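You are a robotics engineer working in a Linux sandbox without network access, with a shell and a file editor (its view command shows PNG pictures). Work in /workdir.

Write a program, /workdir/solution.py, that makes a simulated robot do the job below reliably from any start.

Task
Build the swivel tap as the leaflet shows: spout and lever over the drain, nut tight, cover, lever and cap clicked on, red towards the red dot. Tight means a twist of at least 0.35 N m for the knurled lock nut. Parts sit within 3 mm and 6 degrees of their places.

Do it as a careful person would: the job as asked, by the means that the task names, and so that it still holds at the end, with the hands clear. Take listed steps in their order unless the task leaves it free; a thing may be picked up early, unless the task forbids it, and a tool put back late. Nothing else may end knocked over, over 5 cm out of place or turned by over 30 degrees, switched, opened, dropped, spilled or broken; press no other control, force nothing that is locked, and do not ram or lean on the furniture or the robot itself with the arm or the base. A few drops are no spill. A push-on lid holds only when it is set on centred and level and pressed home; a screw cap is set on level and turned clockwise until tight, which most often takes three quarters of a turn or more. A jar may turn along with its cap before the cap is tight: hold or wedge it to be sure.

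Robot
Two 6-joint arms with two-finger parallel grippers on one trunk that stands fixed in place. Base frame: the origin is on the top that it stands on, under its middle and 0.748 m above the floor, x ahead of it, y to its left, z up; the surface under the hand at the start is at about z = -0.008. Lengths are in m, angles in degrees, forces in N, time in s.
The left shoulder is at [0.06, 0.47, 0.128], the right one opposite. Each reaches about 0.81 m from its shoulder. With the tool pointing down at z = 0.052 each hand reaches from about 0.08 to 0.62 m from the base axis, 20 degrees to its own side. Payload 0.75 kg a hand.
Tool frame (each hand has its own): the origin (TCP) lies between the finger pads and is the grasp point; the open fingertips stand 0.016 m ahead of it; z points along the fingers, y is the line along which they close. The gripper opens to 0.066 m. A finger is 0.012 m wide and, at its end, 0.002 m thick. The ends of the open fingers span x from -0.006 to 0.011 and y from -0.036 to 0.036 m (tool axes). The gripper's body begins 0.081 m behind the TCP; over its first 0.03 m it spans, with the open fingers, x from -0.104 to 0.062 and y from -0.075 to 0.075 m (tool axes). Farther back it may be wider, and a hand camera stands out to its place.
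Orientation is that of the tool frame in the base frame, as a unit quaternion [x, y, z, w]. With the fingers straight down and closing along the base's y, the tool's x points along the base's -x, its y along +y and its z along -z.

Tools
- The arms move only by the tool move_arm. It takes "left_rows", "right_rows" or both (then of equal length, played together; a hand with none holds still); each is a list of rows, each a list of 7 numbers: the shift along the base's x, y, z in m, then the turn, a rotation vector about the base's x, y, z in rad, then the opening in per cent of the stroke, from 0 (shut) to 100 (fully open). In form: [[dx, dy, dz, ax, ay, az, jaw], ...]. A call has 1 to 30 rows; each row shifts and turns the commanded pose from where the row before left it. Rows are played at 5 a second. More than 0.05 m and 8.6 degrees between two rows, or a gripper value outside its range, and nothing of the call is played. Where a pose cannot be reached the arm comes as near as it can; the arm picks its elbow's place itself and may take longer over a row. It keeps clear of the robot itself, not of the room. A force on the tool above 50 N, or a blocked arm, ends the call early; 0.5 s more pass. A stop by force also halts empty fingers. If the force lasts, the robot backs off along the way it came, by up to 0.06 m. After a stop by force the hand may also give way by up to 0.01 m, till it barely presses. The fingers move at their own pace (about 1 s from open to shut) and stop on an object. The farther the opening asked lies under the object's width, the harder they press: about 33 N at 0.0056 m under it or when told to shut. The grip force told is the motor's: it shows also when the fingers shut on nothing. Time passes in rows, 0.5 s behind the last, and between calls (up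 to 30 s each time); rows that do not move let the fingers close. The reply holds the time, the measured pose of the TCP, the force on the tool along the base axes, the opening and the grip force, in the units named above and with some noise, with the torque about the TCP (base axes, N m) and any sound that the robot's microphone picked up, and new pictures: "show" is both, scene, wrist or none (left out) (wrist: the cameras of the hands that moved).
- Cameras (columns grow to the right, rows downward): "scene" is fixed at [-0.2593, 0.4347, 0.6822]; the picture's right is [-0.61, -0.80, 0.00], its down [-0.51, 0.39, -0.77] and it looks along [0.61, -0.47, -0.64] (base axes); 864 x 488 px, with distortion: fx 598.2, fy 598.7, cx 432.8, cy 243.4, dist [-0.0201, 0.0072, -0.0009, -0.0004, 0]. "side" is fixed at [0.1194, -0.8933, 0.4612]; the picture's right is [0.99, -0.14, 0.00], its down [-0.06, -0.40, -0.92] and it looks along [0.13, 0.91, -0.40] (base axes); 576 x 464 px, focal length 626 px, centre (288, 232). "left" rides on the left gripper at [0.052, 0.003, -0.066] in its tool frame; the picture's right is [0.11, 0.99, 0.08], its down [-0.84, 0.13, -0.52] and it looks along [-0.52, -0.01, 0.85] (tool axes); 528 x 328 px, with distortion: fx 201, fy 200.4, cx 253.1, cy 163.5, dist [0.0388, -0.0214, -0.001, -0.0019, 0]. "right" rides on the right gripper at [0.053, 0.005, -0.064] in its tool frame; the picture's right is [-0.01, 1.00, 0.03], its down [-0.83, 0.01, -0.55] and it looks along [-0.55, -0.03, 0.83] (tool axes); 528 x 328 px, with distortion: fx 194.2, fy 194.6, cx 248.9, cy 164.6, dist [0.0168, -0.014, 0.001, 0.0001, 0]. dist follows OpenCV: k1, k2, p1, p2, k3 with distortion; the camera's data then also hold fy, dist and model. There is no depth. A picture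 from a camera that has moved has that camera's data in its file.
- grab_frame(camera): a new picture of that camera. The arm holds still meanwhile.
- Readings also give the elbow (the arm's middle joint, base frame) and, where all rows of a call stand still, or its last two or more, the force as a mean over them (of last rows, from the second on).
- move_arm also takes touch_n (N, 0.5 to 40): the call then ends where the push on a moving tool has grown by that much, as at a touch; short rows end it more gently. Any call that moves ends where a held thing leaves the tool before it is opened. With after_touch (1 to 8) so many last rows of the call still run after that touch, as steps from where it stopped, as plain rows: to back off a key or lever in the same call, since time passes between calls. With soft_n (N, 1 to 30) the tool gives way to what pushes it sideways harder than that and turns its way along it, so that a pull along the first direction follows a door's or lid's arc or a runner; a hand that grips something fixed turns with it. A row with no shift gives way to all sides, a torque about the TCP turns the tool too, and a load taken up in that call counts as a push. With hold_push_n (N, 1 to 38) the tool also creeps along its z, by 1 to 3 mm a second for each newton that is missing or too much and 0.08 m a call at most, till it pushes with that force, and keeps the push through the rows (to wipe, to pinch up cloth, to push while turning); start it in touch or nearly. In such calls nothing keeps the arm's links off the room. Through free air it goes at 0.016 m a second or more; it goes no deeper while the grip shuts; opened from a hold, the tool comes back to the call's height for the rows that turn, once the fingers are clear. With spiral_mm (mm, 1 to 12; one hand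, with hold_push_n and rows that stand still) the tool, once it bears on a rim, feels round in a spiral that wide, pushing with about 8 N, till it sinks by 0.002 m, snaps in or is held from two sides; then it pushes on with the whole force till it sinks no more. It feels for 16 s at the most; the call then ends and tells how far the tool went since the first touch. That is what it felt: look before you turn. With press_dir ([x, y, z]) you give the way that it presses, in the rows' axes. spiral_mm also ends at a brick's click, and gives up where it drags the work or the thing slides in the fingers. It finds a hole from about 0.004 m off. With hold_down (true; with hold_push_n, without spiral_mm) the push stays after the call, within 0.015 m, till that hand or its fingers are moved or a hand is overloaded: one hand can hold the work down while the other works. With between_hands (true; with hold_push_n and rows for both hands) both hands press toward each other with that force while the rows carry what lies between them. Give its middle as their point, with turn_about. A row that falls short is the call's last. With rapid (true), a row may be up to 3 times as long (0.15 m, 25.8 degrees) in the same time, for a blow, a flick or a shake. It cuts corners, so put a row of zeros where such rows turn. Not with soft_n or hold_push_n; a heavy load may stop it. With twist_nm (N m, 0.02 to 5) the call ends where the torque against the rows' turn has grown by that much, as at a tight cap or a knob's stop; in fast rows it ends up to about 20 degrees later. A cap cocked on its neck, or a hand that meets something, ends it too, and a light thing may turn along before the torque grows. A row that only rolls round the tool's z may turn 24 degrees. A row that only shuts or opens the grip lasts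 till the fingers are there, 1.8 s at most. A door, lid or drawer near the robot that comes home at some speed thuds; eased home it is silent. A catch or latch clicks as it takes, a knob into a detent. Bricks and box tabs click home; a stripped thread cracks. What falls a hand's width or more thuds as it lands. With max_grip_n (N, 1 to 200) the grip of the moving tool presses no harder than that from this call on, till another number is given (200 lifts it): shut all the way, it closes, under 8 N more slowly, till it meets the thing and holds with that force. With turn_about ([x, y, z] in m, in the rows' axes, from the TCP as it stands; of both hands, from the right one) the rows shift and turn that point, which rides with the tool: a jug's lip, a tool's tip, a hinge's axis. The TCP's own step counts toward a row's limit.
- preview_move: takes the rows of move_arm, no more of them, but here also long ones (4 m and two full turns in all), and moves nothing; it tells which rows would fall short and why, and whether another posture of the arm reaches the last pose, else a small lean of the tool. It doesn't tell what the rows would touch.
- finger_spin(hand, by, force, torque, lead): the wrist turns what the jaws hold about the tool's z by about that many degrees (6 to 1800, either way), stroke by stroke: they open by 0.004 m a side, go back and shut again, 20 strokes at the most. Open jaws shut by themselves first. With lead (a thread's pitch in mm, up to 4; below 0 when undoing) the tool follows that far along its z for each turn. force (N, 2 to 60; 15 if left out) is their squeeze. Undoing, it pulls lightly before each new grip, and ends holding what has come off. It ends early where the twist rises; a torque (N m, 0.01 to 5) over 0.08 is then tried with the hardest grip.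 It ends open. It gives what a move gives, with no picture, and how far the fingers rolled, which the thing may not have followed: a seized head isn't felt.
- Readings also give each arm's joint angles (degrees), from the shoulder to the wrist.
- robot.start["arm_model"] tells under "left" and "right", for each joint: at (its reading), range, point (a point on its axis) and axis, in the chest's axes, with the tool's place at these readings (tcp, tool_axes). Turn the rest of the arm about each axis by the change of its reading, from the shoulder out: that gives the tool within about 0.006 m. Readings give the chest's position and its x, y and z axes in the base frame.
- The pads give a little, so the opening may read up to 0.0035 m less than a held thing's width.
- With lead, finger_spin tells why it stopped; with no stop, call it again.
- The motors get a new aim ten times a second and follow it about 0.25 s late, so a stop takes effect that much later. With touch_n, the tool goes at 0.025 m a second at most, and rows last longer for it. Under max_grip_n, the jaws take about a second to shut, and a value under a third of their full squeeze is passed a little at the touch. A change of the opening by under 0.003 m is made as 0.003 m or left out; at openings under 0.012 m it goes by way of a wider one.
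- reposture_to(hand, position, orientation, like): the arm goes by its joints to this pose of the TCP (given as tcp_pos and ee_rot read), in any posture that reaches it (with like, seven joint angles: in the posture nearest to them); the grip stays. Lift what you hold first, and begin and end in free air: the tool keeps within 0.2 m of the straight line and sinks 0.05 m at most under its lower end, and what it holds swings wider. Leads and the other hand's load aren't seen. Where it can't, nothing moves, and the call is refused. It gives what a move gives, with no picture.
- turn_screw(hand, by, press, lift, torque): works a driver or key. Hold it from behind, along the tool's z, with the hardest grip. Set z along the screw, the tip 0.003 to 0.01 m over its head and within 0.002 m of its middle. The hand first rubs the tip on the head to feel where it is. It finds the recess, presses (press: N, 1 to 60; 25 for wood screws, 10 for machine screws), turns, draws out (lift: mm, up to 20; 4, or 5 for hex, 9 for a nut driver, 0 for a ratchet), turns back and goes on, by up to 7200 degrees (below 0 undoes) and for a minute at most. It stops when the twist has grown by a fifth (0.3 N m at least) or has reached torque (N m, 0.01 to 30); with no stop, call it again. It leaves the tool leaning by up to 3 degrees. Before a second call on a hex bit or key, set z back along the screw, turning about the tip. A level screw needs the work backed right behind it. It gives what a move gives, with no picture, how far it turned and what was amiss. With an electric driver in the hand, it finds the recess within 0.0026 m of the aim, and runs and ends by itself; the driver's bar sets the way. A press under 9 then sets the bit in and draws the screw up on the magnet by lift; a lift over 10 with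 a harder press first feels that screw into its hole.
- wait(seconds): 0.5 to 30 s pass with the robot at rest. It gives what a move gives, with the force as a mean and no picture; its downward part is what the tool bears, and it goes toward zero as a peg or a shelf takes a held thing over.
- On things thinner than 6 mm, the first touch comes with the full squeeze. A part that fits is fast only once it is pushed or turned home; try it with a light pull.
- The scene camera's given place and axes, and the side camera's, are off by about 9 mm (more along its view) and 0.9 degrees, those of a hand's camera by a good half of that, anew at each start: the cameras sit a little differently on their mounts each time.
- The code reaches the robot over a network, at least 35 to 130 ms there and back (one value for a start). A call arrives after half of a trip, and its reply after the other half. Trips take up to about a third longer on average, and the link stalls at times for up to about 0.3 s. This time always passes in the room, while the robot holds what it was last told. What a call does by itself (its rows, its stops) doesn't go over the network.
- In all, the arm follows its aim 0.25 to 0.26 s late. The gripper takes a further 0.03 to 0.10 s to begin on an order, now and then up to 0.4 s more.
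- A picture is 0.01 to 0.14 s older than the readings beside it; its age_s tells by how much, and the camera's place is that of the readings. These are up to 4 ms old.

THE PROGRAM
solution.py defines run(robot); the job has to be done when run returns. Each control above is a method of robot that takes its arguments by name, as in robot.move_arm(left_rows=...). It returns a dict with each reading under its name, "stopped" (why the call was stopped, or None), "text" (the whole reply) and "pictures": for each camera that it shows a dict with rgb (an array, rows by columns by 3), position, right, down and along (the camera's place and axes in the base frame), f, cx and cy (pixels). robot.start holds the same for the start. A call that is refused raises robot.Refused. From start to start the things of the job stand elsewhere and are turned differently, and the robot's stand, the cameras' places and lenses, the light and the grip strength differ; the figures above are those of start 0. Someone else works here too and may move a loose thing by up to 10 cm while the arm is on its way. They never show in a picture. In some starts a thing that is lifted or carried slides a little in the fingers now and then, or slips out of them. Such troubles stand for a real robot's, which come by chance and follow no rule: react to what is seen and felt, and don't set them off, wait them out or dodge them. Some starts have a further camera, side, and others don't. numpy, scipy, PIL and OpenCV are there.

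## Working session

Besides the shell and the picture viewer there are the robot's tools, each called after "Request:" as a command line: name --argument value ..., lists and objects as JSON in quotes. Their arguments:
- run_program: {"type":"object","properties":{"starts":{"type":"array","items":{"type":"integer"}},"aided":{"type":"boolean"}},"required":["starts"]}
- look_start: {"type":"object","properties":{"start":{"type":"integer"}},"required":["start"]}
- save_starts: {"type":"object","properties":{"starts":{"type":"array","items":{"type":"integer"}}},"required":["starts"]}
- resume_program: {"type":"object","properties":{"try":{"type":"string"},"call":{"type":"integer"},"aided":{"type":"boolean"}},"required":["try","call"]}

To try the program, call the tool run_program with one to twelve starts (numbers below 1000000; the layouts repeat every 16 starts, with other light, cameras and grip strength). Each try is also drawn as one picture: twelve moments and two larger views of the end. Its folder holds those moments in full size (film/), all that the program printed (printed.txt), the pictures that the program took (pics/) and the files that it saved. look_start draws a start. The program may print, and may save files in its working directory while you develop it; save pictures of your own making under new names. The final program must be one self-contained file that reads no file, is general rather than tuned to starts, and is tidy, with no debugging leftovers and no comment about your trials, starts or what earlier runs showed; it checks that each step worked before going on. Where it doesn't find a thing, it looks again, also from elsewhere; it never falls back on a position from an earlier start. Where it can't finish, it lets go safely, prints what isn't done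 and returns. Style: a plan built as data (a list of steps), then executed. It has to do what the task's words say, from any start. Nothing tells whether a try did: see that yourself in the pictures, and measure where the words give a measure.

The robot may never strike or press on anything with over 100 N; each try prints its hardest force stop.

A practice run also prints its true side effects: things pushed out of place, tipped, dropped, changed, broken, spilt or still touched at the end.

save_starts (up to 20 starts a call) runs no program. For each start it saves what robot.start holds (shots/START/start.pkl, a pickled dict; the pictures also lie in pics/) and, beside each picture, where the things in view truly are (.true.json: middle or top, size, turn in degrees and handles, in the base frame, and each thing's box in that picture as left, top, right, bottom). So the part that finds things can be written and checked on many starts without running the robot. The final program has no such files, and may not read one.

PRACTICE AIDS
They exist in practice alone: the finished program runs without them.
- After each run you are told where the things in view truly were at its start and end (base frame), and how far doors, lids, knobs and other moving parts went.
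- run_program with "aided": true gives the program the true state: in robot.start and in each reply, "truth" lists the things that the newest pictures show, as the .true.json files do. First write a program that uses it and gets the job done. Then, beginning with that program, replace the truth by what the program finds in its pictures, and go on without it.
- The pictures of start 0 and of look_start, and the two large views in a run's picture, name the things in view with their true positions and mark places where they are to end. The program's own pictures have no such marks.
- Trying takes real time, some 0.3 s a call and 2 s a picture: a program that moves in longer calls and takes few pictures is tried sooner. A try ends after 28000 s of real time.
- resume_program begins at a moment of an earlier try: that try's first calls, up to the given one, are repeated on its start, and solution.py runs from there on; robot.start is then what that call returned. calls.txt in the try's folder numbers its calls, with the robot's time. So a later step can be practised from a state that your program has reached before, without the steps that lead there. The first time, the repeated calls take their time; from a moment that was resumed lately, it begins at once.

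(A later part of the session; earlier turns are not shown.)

```bash
cd /workdir && wc -l src/*.py dev/dbg.py dev/h.py && cat build.sh && cat src/10_geometry.py src/20_shapes.py
```

```text
  113 src/10_geometry.py
  275 src/20_shapes.py
  228 src/30_vision.py
  216 src/40_arm.py
   65 src/50_calib.py
   37 src/55_table.py
  121 src/57_finding.py
  187 src/60_cell.py
  105 src/70_grasps.py
  446 src/80_handling.py
   54 src/90_plan.py
   56 dev/dbg.py
   31 dev/h.py
 1934 total
#!/bin/sh
# usage: build.sh [dev files appended]
cd /workdir; cat src/*.py dev/dbg.py > dev/core.py; cat src/*.py "$@" > solution.py; python3 -m py_compile solution.py
"""Builds the swivel tap of the leaflet.

The plate and the parts are known by their edges and are measured by fitting those edges to
the pictures. The plate serves as the target on which the arms' joint readings and camera
mounts are calibrated. Poses are 4 x 4 matrices in the base frame; lengths are in metres,
except those of shapes, which are nominal millimetres, scaled by the measured size of the kit.
"""
import itertools
from contextlib import suppress
from dataclasses import dataclass, replace

import cv2
import numpy as np
from scipy.ndimage import binary_opening, distance_transform_edt, map_coordinates, maximum_filter
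from scipy.optimize import least_squares
from scipy.spatial.transform import Rotation

MM = 0.001
DEG = np.pi / 180
UP = np.array([0.0, 0.0, 1.0])


class Trouble(Exception):
    """A step did not go as it should."""


# ---------------------------------------------------------------- geometry

def turn(vector):
    return Rotation.from_rotvec(np.array(vector, float)).as_matrix()


def turn_of(matrix):
    return Rotation.from_matrix(matrix[:3, :3]).as_rotvec()


def about_y(angle):
    c, s = np.cos(angle), np.sin(angle)
    return np.array([[c, 0, s], [0, 1, 0], [-s, 0, c]])


def about_z(angle):
    c, s = np.cos(angle), np.sin(angle)
    return np.array([[c, -s, 0], [s, c, 0], [0, 0, 1]])


def frame(position=(0, 0, 0), axes=np.eye(3)):
    pose = np.eye(4)
    pose[:3, :3] = axes
    pose[:3, 3] = position
    return pose


def inverse(pose):
    return frame(-pose[:3, :3].T @ pose[:3, 3], pose[:3, :3].T)


def to_world(pose, points):
    return np.asarray(points) @ pose[:3, :3].T + pose[:3, 3]


def to_local(pose, points):
    return (np.asarray(points) - pose[:3, 3]) @ pose[:3, :3]


def raised(pose, height):
    return frame(UP * height) @ pose


def step_pose(step):
    """The pose of a six-vector: shift, then rotation vector."""
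    return frame(step[:3], turn(step[3:]))


def pose_step(pose):
    return np.r_[pose[:3, 3], turn_of(pose)]


def gap(pose, goal):
    """Shift and rotation vector, in base axes, that lead from pose to goal."""
    return np.r_[goal[:3, 3] - pose[:3, 3], turn_of(goal[:3, :3] @ pose[:3, :3].T)]


def between(pose, goal, share):
    step = gap(pose, goal) * share
    return frame(pose[:3, 3] + step[:3], turn(step[3:]) @ pose[:3, :3])


def heading(pose):
    return np.arctan2(pose[1, 0], pose[0, 0])


def lean(pose):
    return np.arccos(np.clip(pose[2, 2], -1, 1))


def wrap(angle):
    return (angle + np.pi) % (2 * np.pi) - np.pi


def length(vectors):
    return np.linalg.norm(vectors, axis=-1)


def spread(shift_mm, turn_deg):
    """A six-vector from millimetres and degrees, each one number or three."""
    return np.r_[np.ones(3) * shift_mm * MM, np.ones(3) * turn_deg * DEG]


def lattice(*axes):
    return np.stack(np.meshgrid(*axes, indexing="ij"), -1).reshape(-1, len(axes))


# ---------------------------------------------------------------- shapes

def arc(radius, z, x=0.0, y=0.0, span=(0, 360), pitch=2.5):
    """Points and tangents along a level circle."""
    count = max(int((span[1] - span[0]) * DEG * radius / pitch), 4)
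    angle = (span[0] + (span[1] - span[0]) * (np.arange(count) + 0.5) / count) * DEG
    c, s = np.cos(angle), np.sin(angle)
    return np.stack([x + radius * c, y + radius * s, z + 0 * c, -s, c, 0 * c], 1)


def line(start, end, pitch=2.5):
    """Points and tangents along a straight edge."""
    way = np.subtract(end, start, dtype=float)
    count = max(int(length(way) / pitch), 2)
    points = start + way * ((np.arange(count) + 0.5) / count)[:, None]
    return np.hstack([points, np.tile(way / length(way), (count, 1))])


def mirrored(*edges):
    edges = np.vstack(edges)
    return np.vstack([edges, edges * [1, -1, 1, 1, -1, 1]])


def slab_span(start, way, low, high):
    """Where rays enter and leave the space between two bounds."""
    way = np.where(np.abs(way) < 1e-9, 1e-9, way)
    first, second = (low - start) / way, (high - start) / way
    return np.minimum(first, second), np.maximum(first, second)


@dataclass
class Tube:
    """An upright cylinder, hollow if it has a bore."""
    radius: float
    low: float
    high: float
    bore: float = 0.0
    outlined: bool = True

    def outline(self, eye):
        distance = length(eye[:2])
        if not self.outlined or distance < 1.3 * self.radius:
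            return []
        sides = np.arctan2(eye[1], eye[0]) + np.array([-1, 1]) * np.arccos(self.radius / distance)
        feet = self.radius * np.stack([np.cos(sides), np.sin(sides)], 1)
        return [line((*foot, self.low + 1), (*foot, self.high - 1)) for foot in feet]

    def hides(self, points, eye, margin):
        way = eye - points
        a = (way[:, :2] ** 2).sum(1) + 1e-9
        b = (way[:, :2] * points[:, :2]).sum(1)

        def crossing(radius):
            root = np.sqrt(np.maximum(b * b - a * ((points[:, :2] ** 2).sum(1) - radius ** 2), 0))
            return (-b - root) / a, (-b + root) / a

        enter, leave = crossing(self.radius + margin)
        first, last = slab_span(points[:, 2], way[:, 2], self.low - margin, self.high + margin)
        enter, leave = np.maximum(enter, first).clip(0, 1), np.minimum(leave, last).clip(0, 1)
        hidden = leave > enter
        if self.bore > max(margin, 0):
            first, last = crossing(self.bore - margin)
            hidden &= (enter < first) | (leave > last)
        return hidden

    def skin(self):
        return np.vstack([arc(self.radius, z, pitch=12)[:, :3] for z in (self.low, self.high)])

    def distance(self, points):
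        out = length(points[..., :2]) - self.radius
        over = np.maximum(points[..., 2] - self.high, self.low - points[..., 2])
        return np.hypot(out.clip(0), over.clip(0)) + np.maximum(out, over).clip(None, 0)


class Dome(Tube):
    """A tube whose outside is rounded off all the way from low to high."""

    def outline(self, eye):
        bend = self.high - self.low
        rim = arc(self.radius - bend, self.low, pitch=1.5)
        outward = rim[:, :2] / (self.radius - bend)
        out, over = outward @ eye[:2] - self.radius + bend, eye[2] - self.low
        slope = np.arctan2(over, out) - np.arccos((bend / np.hypot(over, out)).clip(0, 1))
        rim[:, :3] += bend * np.c_[outward * np.cos(slope)[:, None], np.sin(slope)]
        return [rim[slope > 0]]

    def hides(self, points, eye, margin):
        return super().hides(points, eye, margin - 0.3 * (self.high - self.low) * (margin < 0))


@dataclass
class Block:
    """A box between two corners."""
    low: tuple
    high: tuple

    def outline(self, eye):
        return []

    def hides(self, points, eye, margin):
        low, high = np.subtract(self.low, margin), np.add(self.high, margin)
        first, last = slab_span(points, eye - points, low, high)
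        return last.min(1).clip(0, 1) > first.max(1).clip(0, 1)

    def skin(self):
        return lattice(*[np.linspace(a, b, int((b - a) / 16) + 2)
                         for a, b in zip(self.low, self.high)])

    def distance(self, points):
        out = np.maximum(points - self.high, self.low - points)
        return length(out.clip(0)) + out.max(-1).clip(None, 0)


@dataclass
class Grip:
    """How a part is held: across this width, the fingertips this far above its underside.

    A heavy arm is held by its flat sides, so far out from the axis that the part balances.
    """
    width: float
    tips: float
    out: float = 0.0


@dataclass(eq=False)
class Shape:
    """A part stands on its origin; its arm, handle or lug points along -x. Keyed: not round."""
    name: str
    edges: list
    solids: list
    grip: Grip = None
    keyed: bool = False

    @property
    def height(self):
        return max(solid.skin()[:, 2].max() for solid in self.solids)

    def skin(self):
        return np.vstack([solid.skin() for solid in self.solids])


@dataclass(eq=False)
class Thing:
    """A shape at a pose; unit is the true length of its nominal millimetre."""
    shape: Shape
    pose: np.ndarray
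    unit: float

    @property
    def position(self):
        return self.pose[:3, 3]

    def at(self, pose):
        return replace(self, pose=pose)

    def world(self, points):
        return to_world(self.pose, np.asarray(points) * self.unit)

    def local(self, points):
        return to_local(self.pose, points) / self.unit

    def hides(self, points, eye, margin):
        points, eye = self.local(points), self.local(eye)
        hidden = np.zeros(len(points), bool)
        for solid in self.shape.solids:
            hidden |= solid.hides(points, eye, margin)
        return hidden

    def distance(self, points):
        points = self.local(points)
        return np.min([solid.distance(points) for solid in self.shape.solids], 0) * self.unit

    def edges(self, eye, others=()):
        """Points and tangents of the edges that can be seen from eye."""
        outlines = [edge for solid in self.shape.solids for edge in solid.outline(self.local(eye))]
        edges = np.vstack(self.shape.edges + outlines)
        points = self.world(edges[:, :3])
        hidden = self.hides(points, eye, -0.3)
        for other in others:
            hidden |= other.hides(points, eye, 1.0) & (other.distance(points) > 1.5 * MM)
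            hidden |= other.hides(points, eye, -0.3)
        return points[~hidden], edges[~hidden, 3:] @ self.pose[:3, :3].T


PLATE_THICKNESS = 10.0
DOT = np.array([-20.0, 48.0, 0.2])
DRAIN = np.array([-118.0, 0.0, 2.0])

PLATE = Shape(
    "plate",
    [mirrored(line((-155, 69.5, 0), (44, 69.5, 0), 5), arc(8.8, DOT[2], *DOT[:2])),
     line((-159.6, -64, 0), (-159.6, 64, 0), 5), line((49, -64, 0), (49, 64, 0), 5),
     arc(14.7, DRAIN[2], DRAIN[0], pitch=3), arc(21.9, 0.5, DRAIN[0], pitch=4),
     arc(26.9, 35.8, pitch=4), arc(15.5, 102.5, span=(-160, 160))],
    [Block((-159.6, -69.5, -PLATE_THICKNESS), (49, 69.5, 0)), Tube(33, 0, 4, outlined=False),
     Tube(26.9, 0, 35.8, outlined=False), Tube(20.45, 36, 88), Tube(18, 88, 102.5, 15.5, False)])
RING = Shape(
    "slide ring", [arc(27, 7.7), arc(21, 7.7), arc(27, 0.5), arc(21, 0.5)], [Tube(27, 0, 7.7, 21)],
    Grip(54, 1.5))
SPOUT = Shape(
    "spout",
    [arc(26.8, 40), arc(21, 40), mirrored(line((-30, 14.2, 35.8), (-125, 14.2, 35.8), 4)),
     line((-133.3, -8, 35.8), (-133.3, 8, 35.8))],
    [Tube(27, 0, 40, 21, False), Block((-133.5, -14.4, 16), (-23, 14.4, 35.8)),
     Block((-130, -11, 0), (-108, 11, 16))],
    Grip(28.8, 17, out=46), keyed=True)
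CARTRIDGE = Shape(
    "cartridge",
    [arc(14.1, 0), arc(15.1, 12.4), arc(15.1, 34.2), arc(10.7, 45.8),
     line((-4, -4, 60), (-4, 4, 60), 1), line((4, -4, 60), (4, 4, 60), 1),
     line((-18.5, -3, 28.5), (-18.5, 3, 28.5), 1),
     mirrored(line((-4, 4, 60), (4, 4, 60), 1), line((-15.5, 3, 28.5), (-18.5, 3, 28.5), 1),
              line((-4, 4, 47), (-4, 4, 59), 1.5), line((4, 4, 47), (4, 4, 59), 1.5),
              line((-18.5, 3, 22), (-18.5, 3, 28), 1.5))],
    [Tube(15.1, 3, 34.2), Tube(10.7, 34.2, 45.8), Block((-4, -4, 45.8), (4, 4, 60)),
     Block((-18.5, -3, 21), (-15, 3, 28.5)), Tube(14.1, 0, 3, outlined=False)],
    Grip(21, 35.5), keyed=True)
NUT = Shape(
    "lock nut", [arc(22.6, 15), arc(10.75, 15, pitch=1.5), arc(22.6, 0)], [Tube(22.6, 0, 15, 10.75)],
    Grip(46, 2))
COVER = Shape(
    "cover", [arc(26.5, 0), arc(11, 25, pitch=1.2)],
    [Tube(26.5, 0, 18.2, 24), Dome(26.5, 18.2, 24.4, 11)], Grip(54, 4))
LEVER = Shape(
    "lever",
    [arc(22.9, 22, span=(-140, 140)), arc(25, 19.6, span=(-140, 140), pitch=4), arc(25, 0),
     arc(3.9, 26.3, pitch=1.5), mirrored(line((-25, 11.3, 21.8), (-81, 11.3, 21), 3)),
     line((-87.2, -7, 21), (-87.2, 7, 21))],
    [Tube(25, 0, 19.6), Tube(22.9, 19.6, 22, outlined=False), Tube(3, 22, 28, outlined=False),
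     Block((-87.2, -11.9, 15), (-22, 11.9, 21))],
    Grip(50, 4), keyed=True)
CAP = Shape(
    "cap",
    [arc(9.45, 8.2, pitch=1.5), arc(9.5, 0, pitch=1.5), line((-7.5, 0, 9.4), (7.5, 0, 9.4), 0.8)],
    [Tube(9.5, 0, 8.2), Tube(6, 8.2, 9.5, outlined=False)], Grip(19, 2), keyed=True)
KIT = [RING, RING, NUT, COVER, SPOUT, CARTRIDGE, CAP, LEVER]


def hand_skin(width):
    """Points on the fingers, the camera, the gripper's body and the wrist, in the tool frame."""
    finger = np.vstack([lattice(np.linspace(0.356 * z - 7, 12.4 - 0.19 * z, 3),
                                [0, min(9.5 - 0.467 * z, 35)], [z])
                        for z in (16, 8, 0, -10, -25, -40, -60)]) + [0, width / 2 / MM, 0]
    blocks = [Block((35, -22, -80), (75, 22, -58)), Block((-104, -75, -96), (62, 75, -81))]
    wrist = [arc(45, z, pitch=30)[:, :3] for z in (-130, -170, -210, -240)]
    return np.vstack([finger, finger * [1, -1, 1], *[b.skin() for b in blocks], *wrist]) * MM


def finger_blocks(width):
    """Both fingers as solids in the tool frame."""
    y = width / 2 / MM
    spans = [(z, sorted([side * y, side * (y + 9.5 - 0.467 * z)]))
             for z in (6, -6, -20, -36, -54) for side in (-1, 1)]
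    return Shape("fingers", [], [Block((0.356 * z - 7, low, z), (12.4 - 0.19 * z, high, 0.87 * z + 11))
                                 for z, (low, high) in spans])


def finger_shape(width):
    """The straight outlines of both fingers in the tool frame, at an opening of width metres."""
    y = width / 2 / MM
    edges = [line((9.54, y + 0.53, 14), (17.0, y + 18.73, -25), 1.5)]
    if width > 25 * MM:
        edges += [line((8, y - 0.2, 15), (0, y - 0.2, 15), 1.3),
                  line((-1, y - 0.2, 15), (-18.8, y + 4.66, -35), 1.8)]
    return Shape("fingers", [mirrored(*edges)], [])


def finger_outlines(width):
    """Polygons in the tool frame that cover the fingers as their own camera sees them."""
    corners = np.array([(-23.5, 6, -48), (-1, -0.2, 15), (9.2, -0.2, 15), (19.5, 25.5, -39),
                        (21, 70, -38), (-10, 70, -60)]) * MM + [0, width / 2, 0]
    outline = np.vstack([np.linspace(a, b, 12) for a, b in zip(corners, corners[1:])])
    return outline, outline * [1, -1, 1]
```

```bash
cd /workdir && cat src/80_handling.py src/90_plan.py
```

```text
# ---------------------------------------------------------------- picking and placing

WIDE = (8, 6, 4, 2.5, 1.5)
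STANDING = spread((3, 3, 1), (0.05, 0.05, 4))  # the freedom of a part at rest
HELD = spread((2, 0.5, 1.5), 0.1)  # the freedom of a part that sits firm between the fingers
SLIPPED = spread((4, 0.5, 4), (0.2, 8, 0.2))


def measure(cell, view, part):
    """Refines where a resting part is; its height is known better than the picture tells it."""
    others = [thing for thing in cell.things if thing is not part]
    fit = fit_edges([view], part, STANDING, WIDE, others, frame(part.position))
    if part.shape is CAP:
        fit = fit_edges([view], turned_to_red([view], fit.thing), STANDING, WIDE[2:], others)
    trace("measure", part, fit)
    if fit.share < 0.45:
        cell.loose.remove(part)
        cell.lost_at = part.position
        raise Trouble(f"the {part.shape.name} is not where it was seen")
    middle = UP * 0.8 * part.shape.height
    sight = fit.thing.world(middle) - view.eye
    part.pose = frame(sight * (part.position - fit.thing.position)[2] / sight[2]) @ fit.thing.pose


def check_load(cell, arm, views):
    """Refines how the held part sits, allowing for a slip where the pictures call for one."""
    if arm.width < 0.6 * arm.load.shape.grip.width * arm.load.unit:
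        raise Trouble(f"the {arm.load.shape.name} is not between the fingers")
    held, others = arm.held, [*cell.things, arm.fingers]
    pivot = arm.tool @ frame(PAD * [1, 1, 0.8])
    own_views = [view for view in views if view.arm is arm]

    def fitted(pose, freedom):
        thing = fit_edges(views, held.at(pose), freedom, WIDE, others, pivot).thing
        thing = turned_to_red(own_views, thing) if held.shape is CAP else thing
        return fit_edges(views, thing, spread(0.3, (0, 0, 5 * held.shape.keyed)), WIDE[2:], others)

    fit = fitted(held.pose, HELD)
    own = fit_edges(own_views, held, HELD, WIDE, others, pivot)
    trace("  own", held, own)
    if own.share < 0.6 or fit.share < 0.45:
        slips = [pivot @ frame((0, 0, slide), about_y(swing * DEG)) @ inverse(pivot) @ held.pose
                 for slide in (0, 5 * MM) for swing in (0, -10, 10, -22, 22)]
        slipped = max((fitted(pose, SLIPPED) for pose in slips), key=lambda fit: fit.share)
        trace("  firm", held, fit)
        fit = slipped if slipped.share > fit.share + 0.12 else fit
    trace("load", held, fit, arm)
    if fit.share < 0.35:
        raise Trouble(f"the {arm.load.shape.name} does not sit well between the fingers")
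    arm.load.pose = inverse(arm.tool) @ fit.thing.pose


def pick(cell, part, leg):
    arm = leg.arm
    top = part.world(part.shape.skin())[:, 2].max()
    above = top - to_world(part.pose @ leg.hold, PAD)[2] + 6 * MM
    cell.park(cell.other(arm))
    cell.travel(arm, raised(part.pose @ leg.hold, above + 24 * MM))
    measure(cell, arm.look(), part)
    arm.jaw = 100 * opening_for(part) / STROKE
    arm.move(raised(part.pose @ leg.hold, above))
    measure(cell, arm.look(), part)
    goal = part.pose @ leg.hold
    arm.settle(raised(goal, above), spread((1.5, 1.5, 3), 1.5))
    arm.move(raised(goal, 1 * MM), 6 * MM)
    arm.settle(goal, spread((1, 1, 0.7), 1))
    if gap(goal, arm.tool)[2] > 4.5 * MM:
        raise Trouble(f"the fingers do not get down beside the {part.shape.name}")
    arm.set_jaw(0)
    trace("closed", gap(goal, arm.tool), arm)
    arm.load = part.at(inverse(arm.tool) @ part.pose)
    arm.load.pose[1, 3] += to_local(leg.hold, [0, 0, 0])[1] - arm.load.position[1]
    cell.loose.remove(part)
    arm.rise(25 * MM)
    check_load(cell, arm, [arm.look()])


def let_go(arm, rise):
    """Opens the fingers and draws them up. Gives the part as it was left."""
    part, arm.load = arm.held, None
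    arm.set_jaw(opening_for(part))
    arm.rise(rise)
    arm.jaw = 100.0
    return part


def put_down(cell, arm, goal):
    cell.travel(arm, raised(goal, 25 * MM) @ inverse(arm.load.pose))
    with suppress(Trouble):
        check_load(cell, arm, [arm.look()])
    arm.move(raised(goal, 5 * MM) @ inverse(arm.load.pose), 6 * MM)
    arm.guide([raised(goal, height * MM) for height in (3, 1, 0, -1)], arm.load.pose, -UP)
    arm.ease()
    cell.loose.append(let_go(arm, 50 * MM).at(goal))


# ---------------------------------------------------------------- fitting parts to the tap

HOVER = 12 * MM
PUSH_LIMIT = 37.0
# how much of the tilt is used, and how far outward and sideways of the axis the part is aimed
APPROACHES = [(1, 0, 0), (0, 0, 0), (1, 0, 1), (1, 0, -1), (0, 1, 0), (0, -1, 0)]


@dataclass
class Fitting:
    """Where a part goes, in nominal millimetres over the plate.

    Its mouth, that far over its underside, has to pass a rim of that radius, which is negative
    where the part goes inside it. With push newtons on it, it is home, unless it has to snap
    over the last millimetres.
    """
    shape: Shape
    seat: float
    rim: float
    radius: float
    mouth: float = 0.0
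    push: float = 5.0
    snap: float = 0.0
    tilt: float = 8 * DEG


def sight_tap(cell, view):
    """Corrects where an arm is thought to be by where its camera sees the plate."""
    hands = [thing for arm in cell.arms if arm.load for thing in (arm.held, arm.fingers)]
    fit = fit_edges([view], cell.plate, spread(1.5, 0), WIDE[1:], cell.built + cell.loose + hands)
    trace("tap", view.arm.name, cell.plate, fit)
    if fit.share > 0.55 and fit.matched > 30:
        view.arm.shift = view.arm.shift + cell.plate.position - fit.thing.position
        view.arm.correct(view)
    return view


def watch_from_aside(cell, arm, target):
    """Brings the idle hand's camera to where it sees the work of arm from the side."""
    watcher, busy, posts = cell.other(arm), to_world(arm.tool, arm.skin()), []
    for swing, outward, distance in itertools.product(
            range(-40, 41, 20), (48, 38, 28), (0.18, 0.21, 0.25, 0.30)):
        facing = watcher.bearing(target) @ about_z(swing * DEG)
        axes = facing @ about_y(-outward * DEG) @ DOWN
        eye = target - facing @ about_y(25 * DEG)[:, 0] * distance
        goal = frame(eye - axes @ watcher.mount[:3, 3], axes)
        points = to_world(goal, watcher.skin())
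        if (watcher.room(goal) > 0 and cell.clearance(points) > 30 * MM
                and cell.table.distance(points).min() > 0
                and length(points[:, None] - busy).min() > 45 * MM):
            behind_finger = (facing[:, 0] @ arm.tool[:3, 1]) ** 4
            posts.append((distance + 0.05 * behind_finger + abs(swing) * 3e-4 - outward * 1e-4, goal))
    trace("posts", len(posts), min([p[0] for p in posts], default=0))
    if posts:
        cell.travel(watcher, min(posts, key=lambda post: post[0])[1])


def inspect(cell, arm):
    check_load(cell, arm, [sight_tap(cell, each.look()) for each in cell.arms])


def thread_on(arm, fitting, seat, approach):
    """Puts the held part over its rim: low edge first, drawn against the wall, then levelled."""
    unit, radius = arm.load.unit, abs(fitting.radius) * arm.load.unit
    mouth = arm.load.pose @ frame(UP * fitting.mouth * unit)
    outward, sideways, _ = arm.bearing(seat[:3, 3]).T
    rim = (seat[:3, 3] + UP * (fitting.rim - fitting.seat) * unit
           + (approach[1] * outward + approach[2] * sideways) * MM)
    tilt = fitting.tilt * approach[0]
    dip = radius * tilt
    toward_wall = outward * np.sign(fitting.radius * tilt)
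    drawing = toward_wall * (3.5 if fitting.radius > 0 else 1.5)

    def pose(tilted, away, height):
        place = rim - away * toward_wall * min(2.5 * MM, 0.25 * radius) + UP * height
        return frame(place, turn(-sideways * tilt * tilted) @ seat[:3, :3])

    start, shares = pose(1, 1, dip + 2.5 * MM), np.linspace(0, 1, 8)[1:]
    arm.move(start @ inverse(mouth), 5 * MM)
    arm.settle(start, spread((*[0.4 + 35 * radius] * 2, 1.5), 1), mouth)
    trace("over", gap(frame(rim, seat[:3, :3]), arm.tool @ mouth), arm)
    arm.guide([between(start, pose(1, 1, -1 * MM), share) for share in shares], mouth, -0.5 * UP)
    trace("touch", gap(frame(rim, seat[:3, :3]), arm.tool @ mouth), arm)
    arm.guide([pose(1, 1 - 1.5 * share, -1.5 * MM) for share in shares], mouth,
              np.outer(shares, drawing) - UP)
    trace("slid", gap(frame(rim, seat[:3, :3]), arm.tool @ mouth), arm)
    arm.guide([pose(1 - share, -0.5, -1.5 * MM - dip * share) for share in shares], mouth,
              drawing - 2 * UP)
    trace("level", gap(frame(rim, seat[:3, :3]), arm.tool @ mouth), arm)
    arm.guide([pose(0, 0, -1.5 * MM - dip - 2 * MM * share) for share in shares[::2]], mouth, -2 * UP)
    trace("in", gap(frame(rim, seat[:3, :3]), arm.tool @ mouth), arm)
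    return (arm.tool @ mouth)[2, 3] < rim[2] - 2.2 * MM


def feel_in(arm, fitting, seat, reach, push=2.5, depth=4):
    """Puts the held part straight over its rim and feels round in a spiral until it sinks."""
    mouth = arm.load.pose @ frame(UP * fitting.mouth * arm.load.unit)
    rim = raised(seat, (fitting.rim - fitting.seat) * arm.load.unit)
    start = raised(rim, 3 * MM)
    arm.move(start @ inverse(mouth), 5 * MM)
    arm.settle(start, spread((0.6, 0.6, 1.5), 1), mouth)
    trace("over", gap(rim, arm.tool @ mouth), arm)
    arm.guide([raised(rim, level * MM) for level in np.linspace(2, -depth, 8)], mouth, -1 * UP)
    trace("touch", gap(rim, arm.tool @ mouth), arm)
    for radius in np.linspace(0, reach, 4)[1:]:
        if gap(rim, arm.tool @ mouth)[2] < -(depth - 0.3) * MM:
            return True
        angles = np.arange(1, 17) * np.pi / 4
        radii = radius * MM * np.minimum(np.linspace(0.6, 1.2, 16), 1)
        arm.guide([rim @ frame((r * np.cos(a), r * np.sin(a), -depth * MM)) for r, a in zip(radii, angles)]
                  + [raised(rim, -depth * MM)] * 2, mouth, -push * UP)
        trace("spiral", gap(rim, arm.tool @ mouth), arm)
    return gap(rim, arm.tool @ mouth)[2] < -(depth - 0.3) * MM


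def work_down(arm, fitting, seat):
    """Leads the held part down its guide, wiggling and pushing harder where it catches."""
    def height():
        return gap(seat, arm.held.pose)[2] - fitting.snap * MM

    push, stalls, step = 1.5, 0, 5 * MM
    for _ in range(45):
        before = height()
        near = before < 2 * MM
        aim = max(before - step, min(before, 0) - 1 * MM)
        if stalls and (stalls == 1 or not near):
            swings = np.sin(np.arange(1, 17) * np.pi / 4)
            ways = [about_z(stalls + row // 8 * np.pi / 2)[0] for row in range(16)]
            twists = min(3 * stalls, 13) * DEG * np.sin(np.arange(1, 17) * np.pi / 8)
            poses = [raised(seat, before - (1 + row / 8) * MM) @ frame(axes=about_z(twist))
                     for row, twist in enumerate(twists)]
            arm.guide(poses, arm.load.pose, min(1 + 0.3 * push, 4) * swings[:, None] * ways - push * UP)
        else:
            arm.guide([raised(seat, level) for level in np.linspace(before, aim, 4)[1:]],
                      arm.load.pose, -push * UP)
        trace("down", float(push), stalls, gap(seat, arm.held.pose), arm)
        stalls = stalls + 1 if before - height() < 1.2 * MM else 0
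        limit = max(fitting.push, 12) if height() > 3 * MM else (
            PUSH_LIMIT if fitting.snap else fitting.push)
        if arm.snapped or height() < -4 * MM or push >= limit and stalls > (0 if near else 7):
            break
        push = np.clip(push + (3 if stalls else 0.5 * (height() - aim) / MM), 1, limit)
    arm.guide([arm.held.pose] * 4, arm.load.pose, np.outer(np.linspace(push, 2, 5)[1:], -UP))


def draw_off(arm, seat, height):
    """Pulls the held part back up its guide to that height over the seat."""
    for pull in range(0, 29, 4):
        now = gap(seat, arm.held.pose)[2]
        if now > height - 2 * MM:
            arm.lead = arm.lead.clip(-FRICTION, FRICTION)
            return
        levels = np.linspace(now, height, int((height - now) / (4 * MM)) + 4)[1:]
        arm.guide([raised(seat, level) for level in levels], arm.load.pose, pull * UP)
    raise Trouble(f"the {arm.load.shape.name} is stuck short of its seat")


def press_home(cell, arm, part):
    """Presses on the top of a part with the fingertips, on either side of what sticks out of it."""
    top = part.world(UP * part.shape.height)
    arm.set_jaw(part.shape.grip.width * part.unit - 26 * MM)
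    goal = arm.within_reach(frame(top + UP * 30 * MM, about_z(heading(arm.tool) + np.pi) @ DOWN))
    touch = frame(top - UP * 6 * part.unit * (part.shape is LEVER), goal[:3, :3])
    arm.move(raised(touch, 5 * MM) @ frame(-PAD), 6 * MM)
    arm.settle(raised(touch, 5 * MM), spread(1, 1), frame(PAD))
    arm.guide([raised(touch, height * MM) for height in (3, 1, 0, -1)], frame(PAD), -2 * UP)
    with suppress(Blocked):
        for push in np.linspace(8, PUSH_LIMIT + 3, 6):
            here = raised(touch, to_world(arm.tool, PAD)[2] - touch[2, 3])
            arm.guide([here] * 3, frame(PAD), -push * UP)
            trace("press", float(push), gap(touch, arm.tool @ frame(PAD)), arm)
    arm.ease()
    arm.rise(cell.top + HOVER - to_world(arm.tool, PAD)[2])
    arm.jaw = 100.0


def fetch(cell, shape, seat):
    """Picks the part up in a hold that suits its seat, setting it down on the way if need be."""
    for _ in range(4):
        part = cell.locate(shape)
        leg, direct = next_leg(cell, part, seat, cell.top + HOVER - seat[2, 3])
        trace("==", part, leg.arm.name, leg.cost, direct, float(np.arcsin(leg.hold[2, 0]) / DEG))
        pick(cell, part, leg)
        if direct:
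            return leg.arm, leg.goal
        put_down(cell, leg.arm, leg.goal)
    raise Trouble(f"the {shape.name} does not come to lie well for the tap")


def check_seat(cell, arm, part):
    views = [sight_tap(cell, each.look()) for each in (arm, cell.other(arm))]
    others = [arm.fingers, *(thing for thing in cell.things if thing is not part)]
    fit = fit_edges(views, part, spread((1, 1, 3), (0, 0, 5 * part.shape.keyed)), WIDE, others)
    trace("SEAT", part, fit)
    if part.shape is CAP:
        fit = fit_edges(views[:1], part, spread((1, 1, 1), (0, 0, 5 * part.shape.keyed)), WIDE, others)
        trace("SEAT1", part, fit, gap(part.pose, turned_to_red(views[:1], fit.thing).pose))


def put_on(cell, fitting):
    seat = cell.on_axis(fitting.seat)
    if fitting.shape is CAP and cell.red_side < 0:
        seat = seat @ frame(axes=about_z(np.pi))
    arm, seat = fetch(cell, fitting.shape, seat)
    hover = raised(seat, cell.top + HOVER - seat[2, 3])
    cell.travel(arm, arm.within_reach(hover @ inverse(arm.load.pose)))
    watch_from_aside(cell, arm, cell.on_axis(fitting.rim)[:3, 3])
    arm.snapped = False
    for approach in APPROACHES:
        inspect(cell, arm)
        trace("checkpoint", cell, fitting.seat, seat)
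        entered = thread_on(arm, fitting, seat, approach)
        for _ in range(2 * entered):
            with suppress(Blocked):
                work_down(arm, fitting, seat)
            if not arm.snapped:
                inspect(cell, arm)
            trace("home?", gap(seat, arm.held.pose), arm.snapped)
            if arm.snapped or gap(seat, arm.held.pose)[2] < (2.2 + fitting.snap) * MM:
                cell.built.append(arm.held.at(seat))
                let_go(arm, cell.top + HOVER - to_world(arm.tool, PAD)[2])
                if fitting.snap:
                    press_home(cell, arm, cell.built[-1])
                return check_seat(cell, arm, cell.built[-1])
        draw_off(arm, seat, (fitting.rim - fitting.mouth - fitting.seat + 8) * cell.plate.unit)
    raise Trouble(f"the {fitting.shape.name} does not go onto its seat")


def swing_spout(cell, fitting):
    """Looks whether the spout is over the drain, and draws it there by closing the fingers on it."""
    spout = next(thing for thing in cell.built if thing.shape is SPOUT)
    seat, choices = cell.on_axis(fitting.seat), []
    for arm, out, yaw, pitch in itertools.product(cell.arms, (34, 49, 64), (0, np.pi), PITCHES):
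        goal = seat @ frame(np.array([-out, 0, 5]) * spout.unit) @ hold_on(spout, yaw, pitch)
        room = min(arm.room(goal), arm.room(raised(goal, 35 * MM)), 12 * DEG)
        if cell.clearance(to_world(goal, arm.skin()), [spout]) > 10 * MM:
            choices.append((room - 0.1 * abs(pitch) + 0.02 * DEG * out, arm, goal))
    _, arm, goal = max(choices, key=lambda choice: choice[0])
    cell.park(cell.other(arm))
    cell.travel(arm, arm.within_reach(raised(goal, 35 * MM)))
    aim = 0.0
    for attempt in range(5):
        view = sight_tap(cell, arm.look())
        others = [thing for thing in cell.things if thing is not spout]
        fit = max((fit_edges([view], spout.at(seat @ frame(axes=about_z(angle * DEG))),
                             spread(0.3, (0, 0, 5)), WIDE, others) for angle in range(-15, 16, 3)),
                  key=lambda fit: fit.matched)
        trace("swing", spout.at(seat), fit, arm)
        spout.pose = fit.thing.pose
        miss = wrap(heading(spout.pose) - heading(seat))
        if abs(miss) < (1.2 + 0.3 * attempt) * DEG:
            return
        aim -= miss * (attempt > 0)
        grip = seat @ frame(axes=about_z(aim)) @ inverse(seat) @ goal
        arm.move(grip, 8 * MM)
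        arm.settle(grip, spread((0.8, 0.8, 2), 1))
        arm.set_jaw(0)
        arm.set_jaw(STROKE)
        arm.rise(35 * MM)
    raise Trouble("the spout does not stay over the drain")


# ---------------------------------------------------------------- the lock nut

TIGHT = 0.39  # N m over the running twist
LAST_TWIST = 0.62  # N m as the wrist reads it, its own friction included
PITCH = 1.5
TIGHT_SEAT = 96.6
WOUND_BACK = JOINT_LOW[5] + 8 * DEG


def over_nut(arm, nut, tips):
    """The upright tool on the nut's axis, its wrist wound back, its fingertips at that height."""
    tool = arm.within_reach(frame(nut.world(UP * tips) + UP * PAD[2], DOWN))
    axes = tool[:3, :3] @ about_z(WOUND_BACK - arm.joints_for(tool)[5])
    return frame(nut.world(UP * tips), axes) @ frame(-PAD)


def sight_nut(cell, arm, nut):
    """Looks from above how far down the nut is, and takes its axis for that of the tap."""
    cell.travel(arm, over_nut(arm, nut, 42))
    view = sight_tap(cell, arm.look())
    others = [thing for thing in cell.things if thing is not nut]
    fit = fit_edges([view], nut, spread((2, 2, 3), 0), WIDE, others)
    trace("nut", nut, fit, float(cell.plate.local(fit.thing.position)[2]))
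    if fit.share < 0.4:
        raise Trouble("the lock nut is not seen on its thread")
    seen = fit.thing.position - nut.position
    arm.shift = arm.shift - seen * [1, 1, 0]
    nut.pose = raised(nut.pose, seen[2])


def grip_nut(arm, nut):
    """Closes the fingers on the nut. Gives the pose of the fingertips."""
    grip = over_nut(arm, nut, 2)
    arm.follow(arm.sweep(arm.joints, np.r_[arm.joints[:5], WOUND_BACK], 30 * MM))
    arm.move(grip, 6 * MM)
    arm.settle(grip, spread(0.9, 0.7))
    arm.set_jaw(0)
    trace("shut", gap(grip, arm.tool), arm)
    if abs(arm.width - 0.98 * nut.shape.grip.width * nut.unit) > 3.5 * MM:
        raise Trouble("the fingers do not close on the lock nut")
    return grip @ frame(PAD)


def run_down(arm, nut):
    """Turns the nut by one stroke of the wrist. Tells whether the twist rose to tight."""
    tips, angles, tight = grip_nut(arm, nut), np.arange(1, 30) * 7.8 * DEG, False
    lead = PITCH * nut.unit / (2 * np.pi)
    try:
        arm.guide([raised(tips @ frame(axes=about_z(angle)), -lead * angle) for angle in angles],
                  frame(PAD), -2 * UP, twist_nm=TIGHT)
    except Blocked as stop:
        tight = "torque grew" in str(stop)
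        if not tight:
            raise
    trace("turn", round((arm.joints[5] - WOUND_BACK) / DEG), tight, arm.torque, gap(tips, arm.tool @ frame(PAD))[:3].round(4), arm)
    nut.pose = raised(nut.pose, -lead * (arm.joints[5] - WOUND_BACK))
    arm.ease()
    arm.set_jaw(STROKE)
    return tight


def last_twist(arm, nut):
    """Twists the nut in small steps, as the wrist springs back a little after a stop."""
    tips = grip_nut(arm, nut)
    for angle in np.arange(2, 15, 2) * DEG:
        arm.guide([tips @ frame(axes=about_z(angle))] * 2, frame(PAD), -2 * UP)
        trace("twist", arm.torque, gap(tips, arm.tool @ frame(PAD)), arm)
        if arm.torque[2] > LAST_TWIST:
            break
    arm.ease()
    arm.set_jaw(STROKE)


def tighten(cell, fitting):
    """Turns the nut until it is tight and is seen to be down."""
    nut, arm = cell.built[-1], cell.nearer_arm(cell.plate.position)
    cell.park(cell.other(arm))
    sight_nut(cell, arm, nut)
    if not any(run_down(arm, nut) for _ in range(8)):
        raise Trouble("the lock nut does not get tight")
    last_twist(arm, nut)
    by_turns = nut.position
    sight_nut(cell, arm, nut)
    if cell.plate.local((by_turns + nut.position) / 2)[2] > TIGHT_SEAT + 2.6:
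        raise Trouble("the lock nut binds short of its seat")
    nut.pose = cell.on_axis(TIGHT_SEAT)


# ---------------------------------------------------------------- the plan

LOWER_RING = Fitting(RING, seat=36, rim=102.5, radius=20)
SWIVEL = Fitting(SPOUT, seat=44, rim=102.5, radius=20)
UPPER_RING = Fitting(RING, seat=84, rim=102.5, radius=20)
VALVE = Fitting(CARTRIDGE, seat=74, rim=102.5, radius=-15, push=17)
LOCK = Fitting(NUT, seat=100.5, rim=119.6, radius=10.7, mouth=12.2, push=3)
DOME = Fitting(COVER, seat=92, rim=111.3, radius=23, snap=1.5)
HANDLE = Fitting(LEVER, seat=119.8, rim=134, radius=4.5, snap=1.2)
INDEX = Fitting(CAP, seat=143.2, rim=151, radius=4, snap=2.2, tilt=0)

PLAN = [
    ("slide the first ring onto the body", put_on, LOWER_RING),
    ("slide the spout on, over the drain", put_on, SWIVEL),
    ("slide the second ring on", put_on, UPPER_RING),
    ("set the cartridge in, its lug in the notch", put_on, VALVE),
    ("set the lock nut on its thread", put_on, LOCK),
    ("tighten the lock nut", tighten, LOCK),
    ("swing the spout over the drain", swing_spout, SWIVEL),
    ("put the cover on", put_on, DOME),
    ("put the lever on, over the drain", put_on, HANDLE),
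    ("put the cap on, red towards the red dot", put_on, INDEX),
]


def set_aside(cell, arm):
    """Stands the held part on a bare place of the table."""
    part, choices = arm.held, []
    for spot, yaw in itertools.product(cell.table.spots[::7], YAWS[::2]):
        goal = frame(spot, about_z(yaw))
        tool = goal @ inverse(arm.load.pose)
        if min(arm.room(tool), arm.room(raised(tool, 50 * MM))) > 8 * DEG:
            points = to_world(tool, arm.skin())
            room = min(cell.clearance(points), cell.table.distance(points).min() + 30 * MM, 50 * MM)
            away = length(gap(arm.tool, tool) * [1, 1, 0, 0, 0, 0.02])
            choices.append((8 * room - away, goal))
    if not choices:
        raise Trouble(f"there is no place to set the {part.shape.name} down")
    put_down(cell, arm, max(choices, key=lambda choice: choice[0])[1])


def recover(cell):
    """Empties the hands and lifts them clear."""
    for arm in cell.arms:
        arm.ease()
        if arm.load and arm.width > 5 * MM:
            cell.park(cell.other(arm))
            set_aside(cell, arm)
        if arm.load:
            cell.lost_at, arm.load = arm.held.position, None
        arm.set_jaw(STROKE)
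        arm.rise(max(0.19 - arm.tool[2, 3], 0))
```

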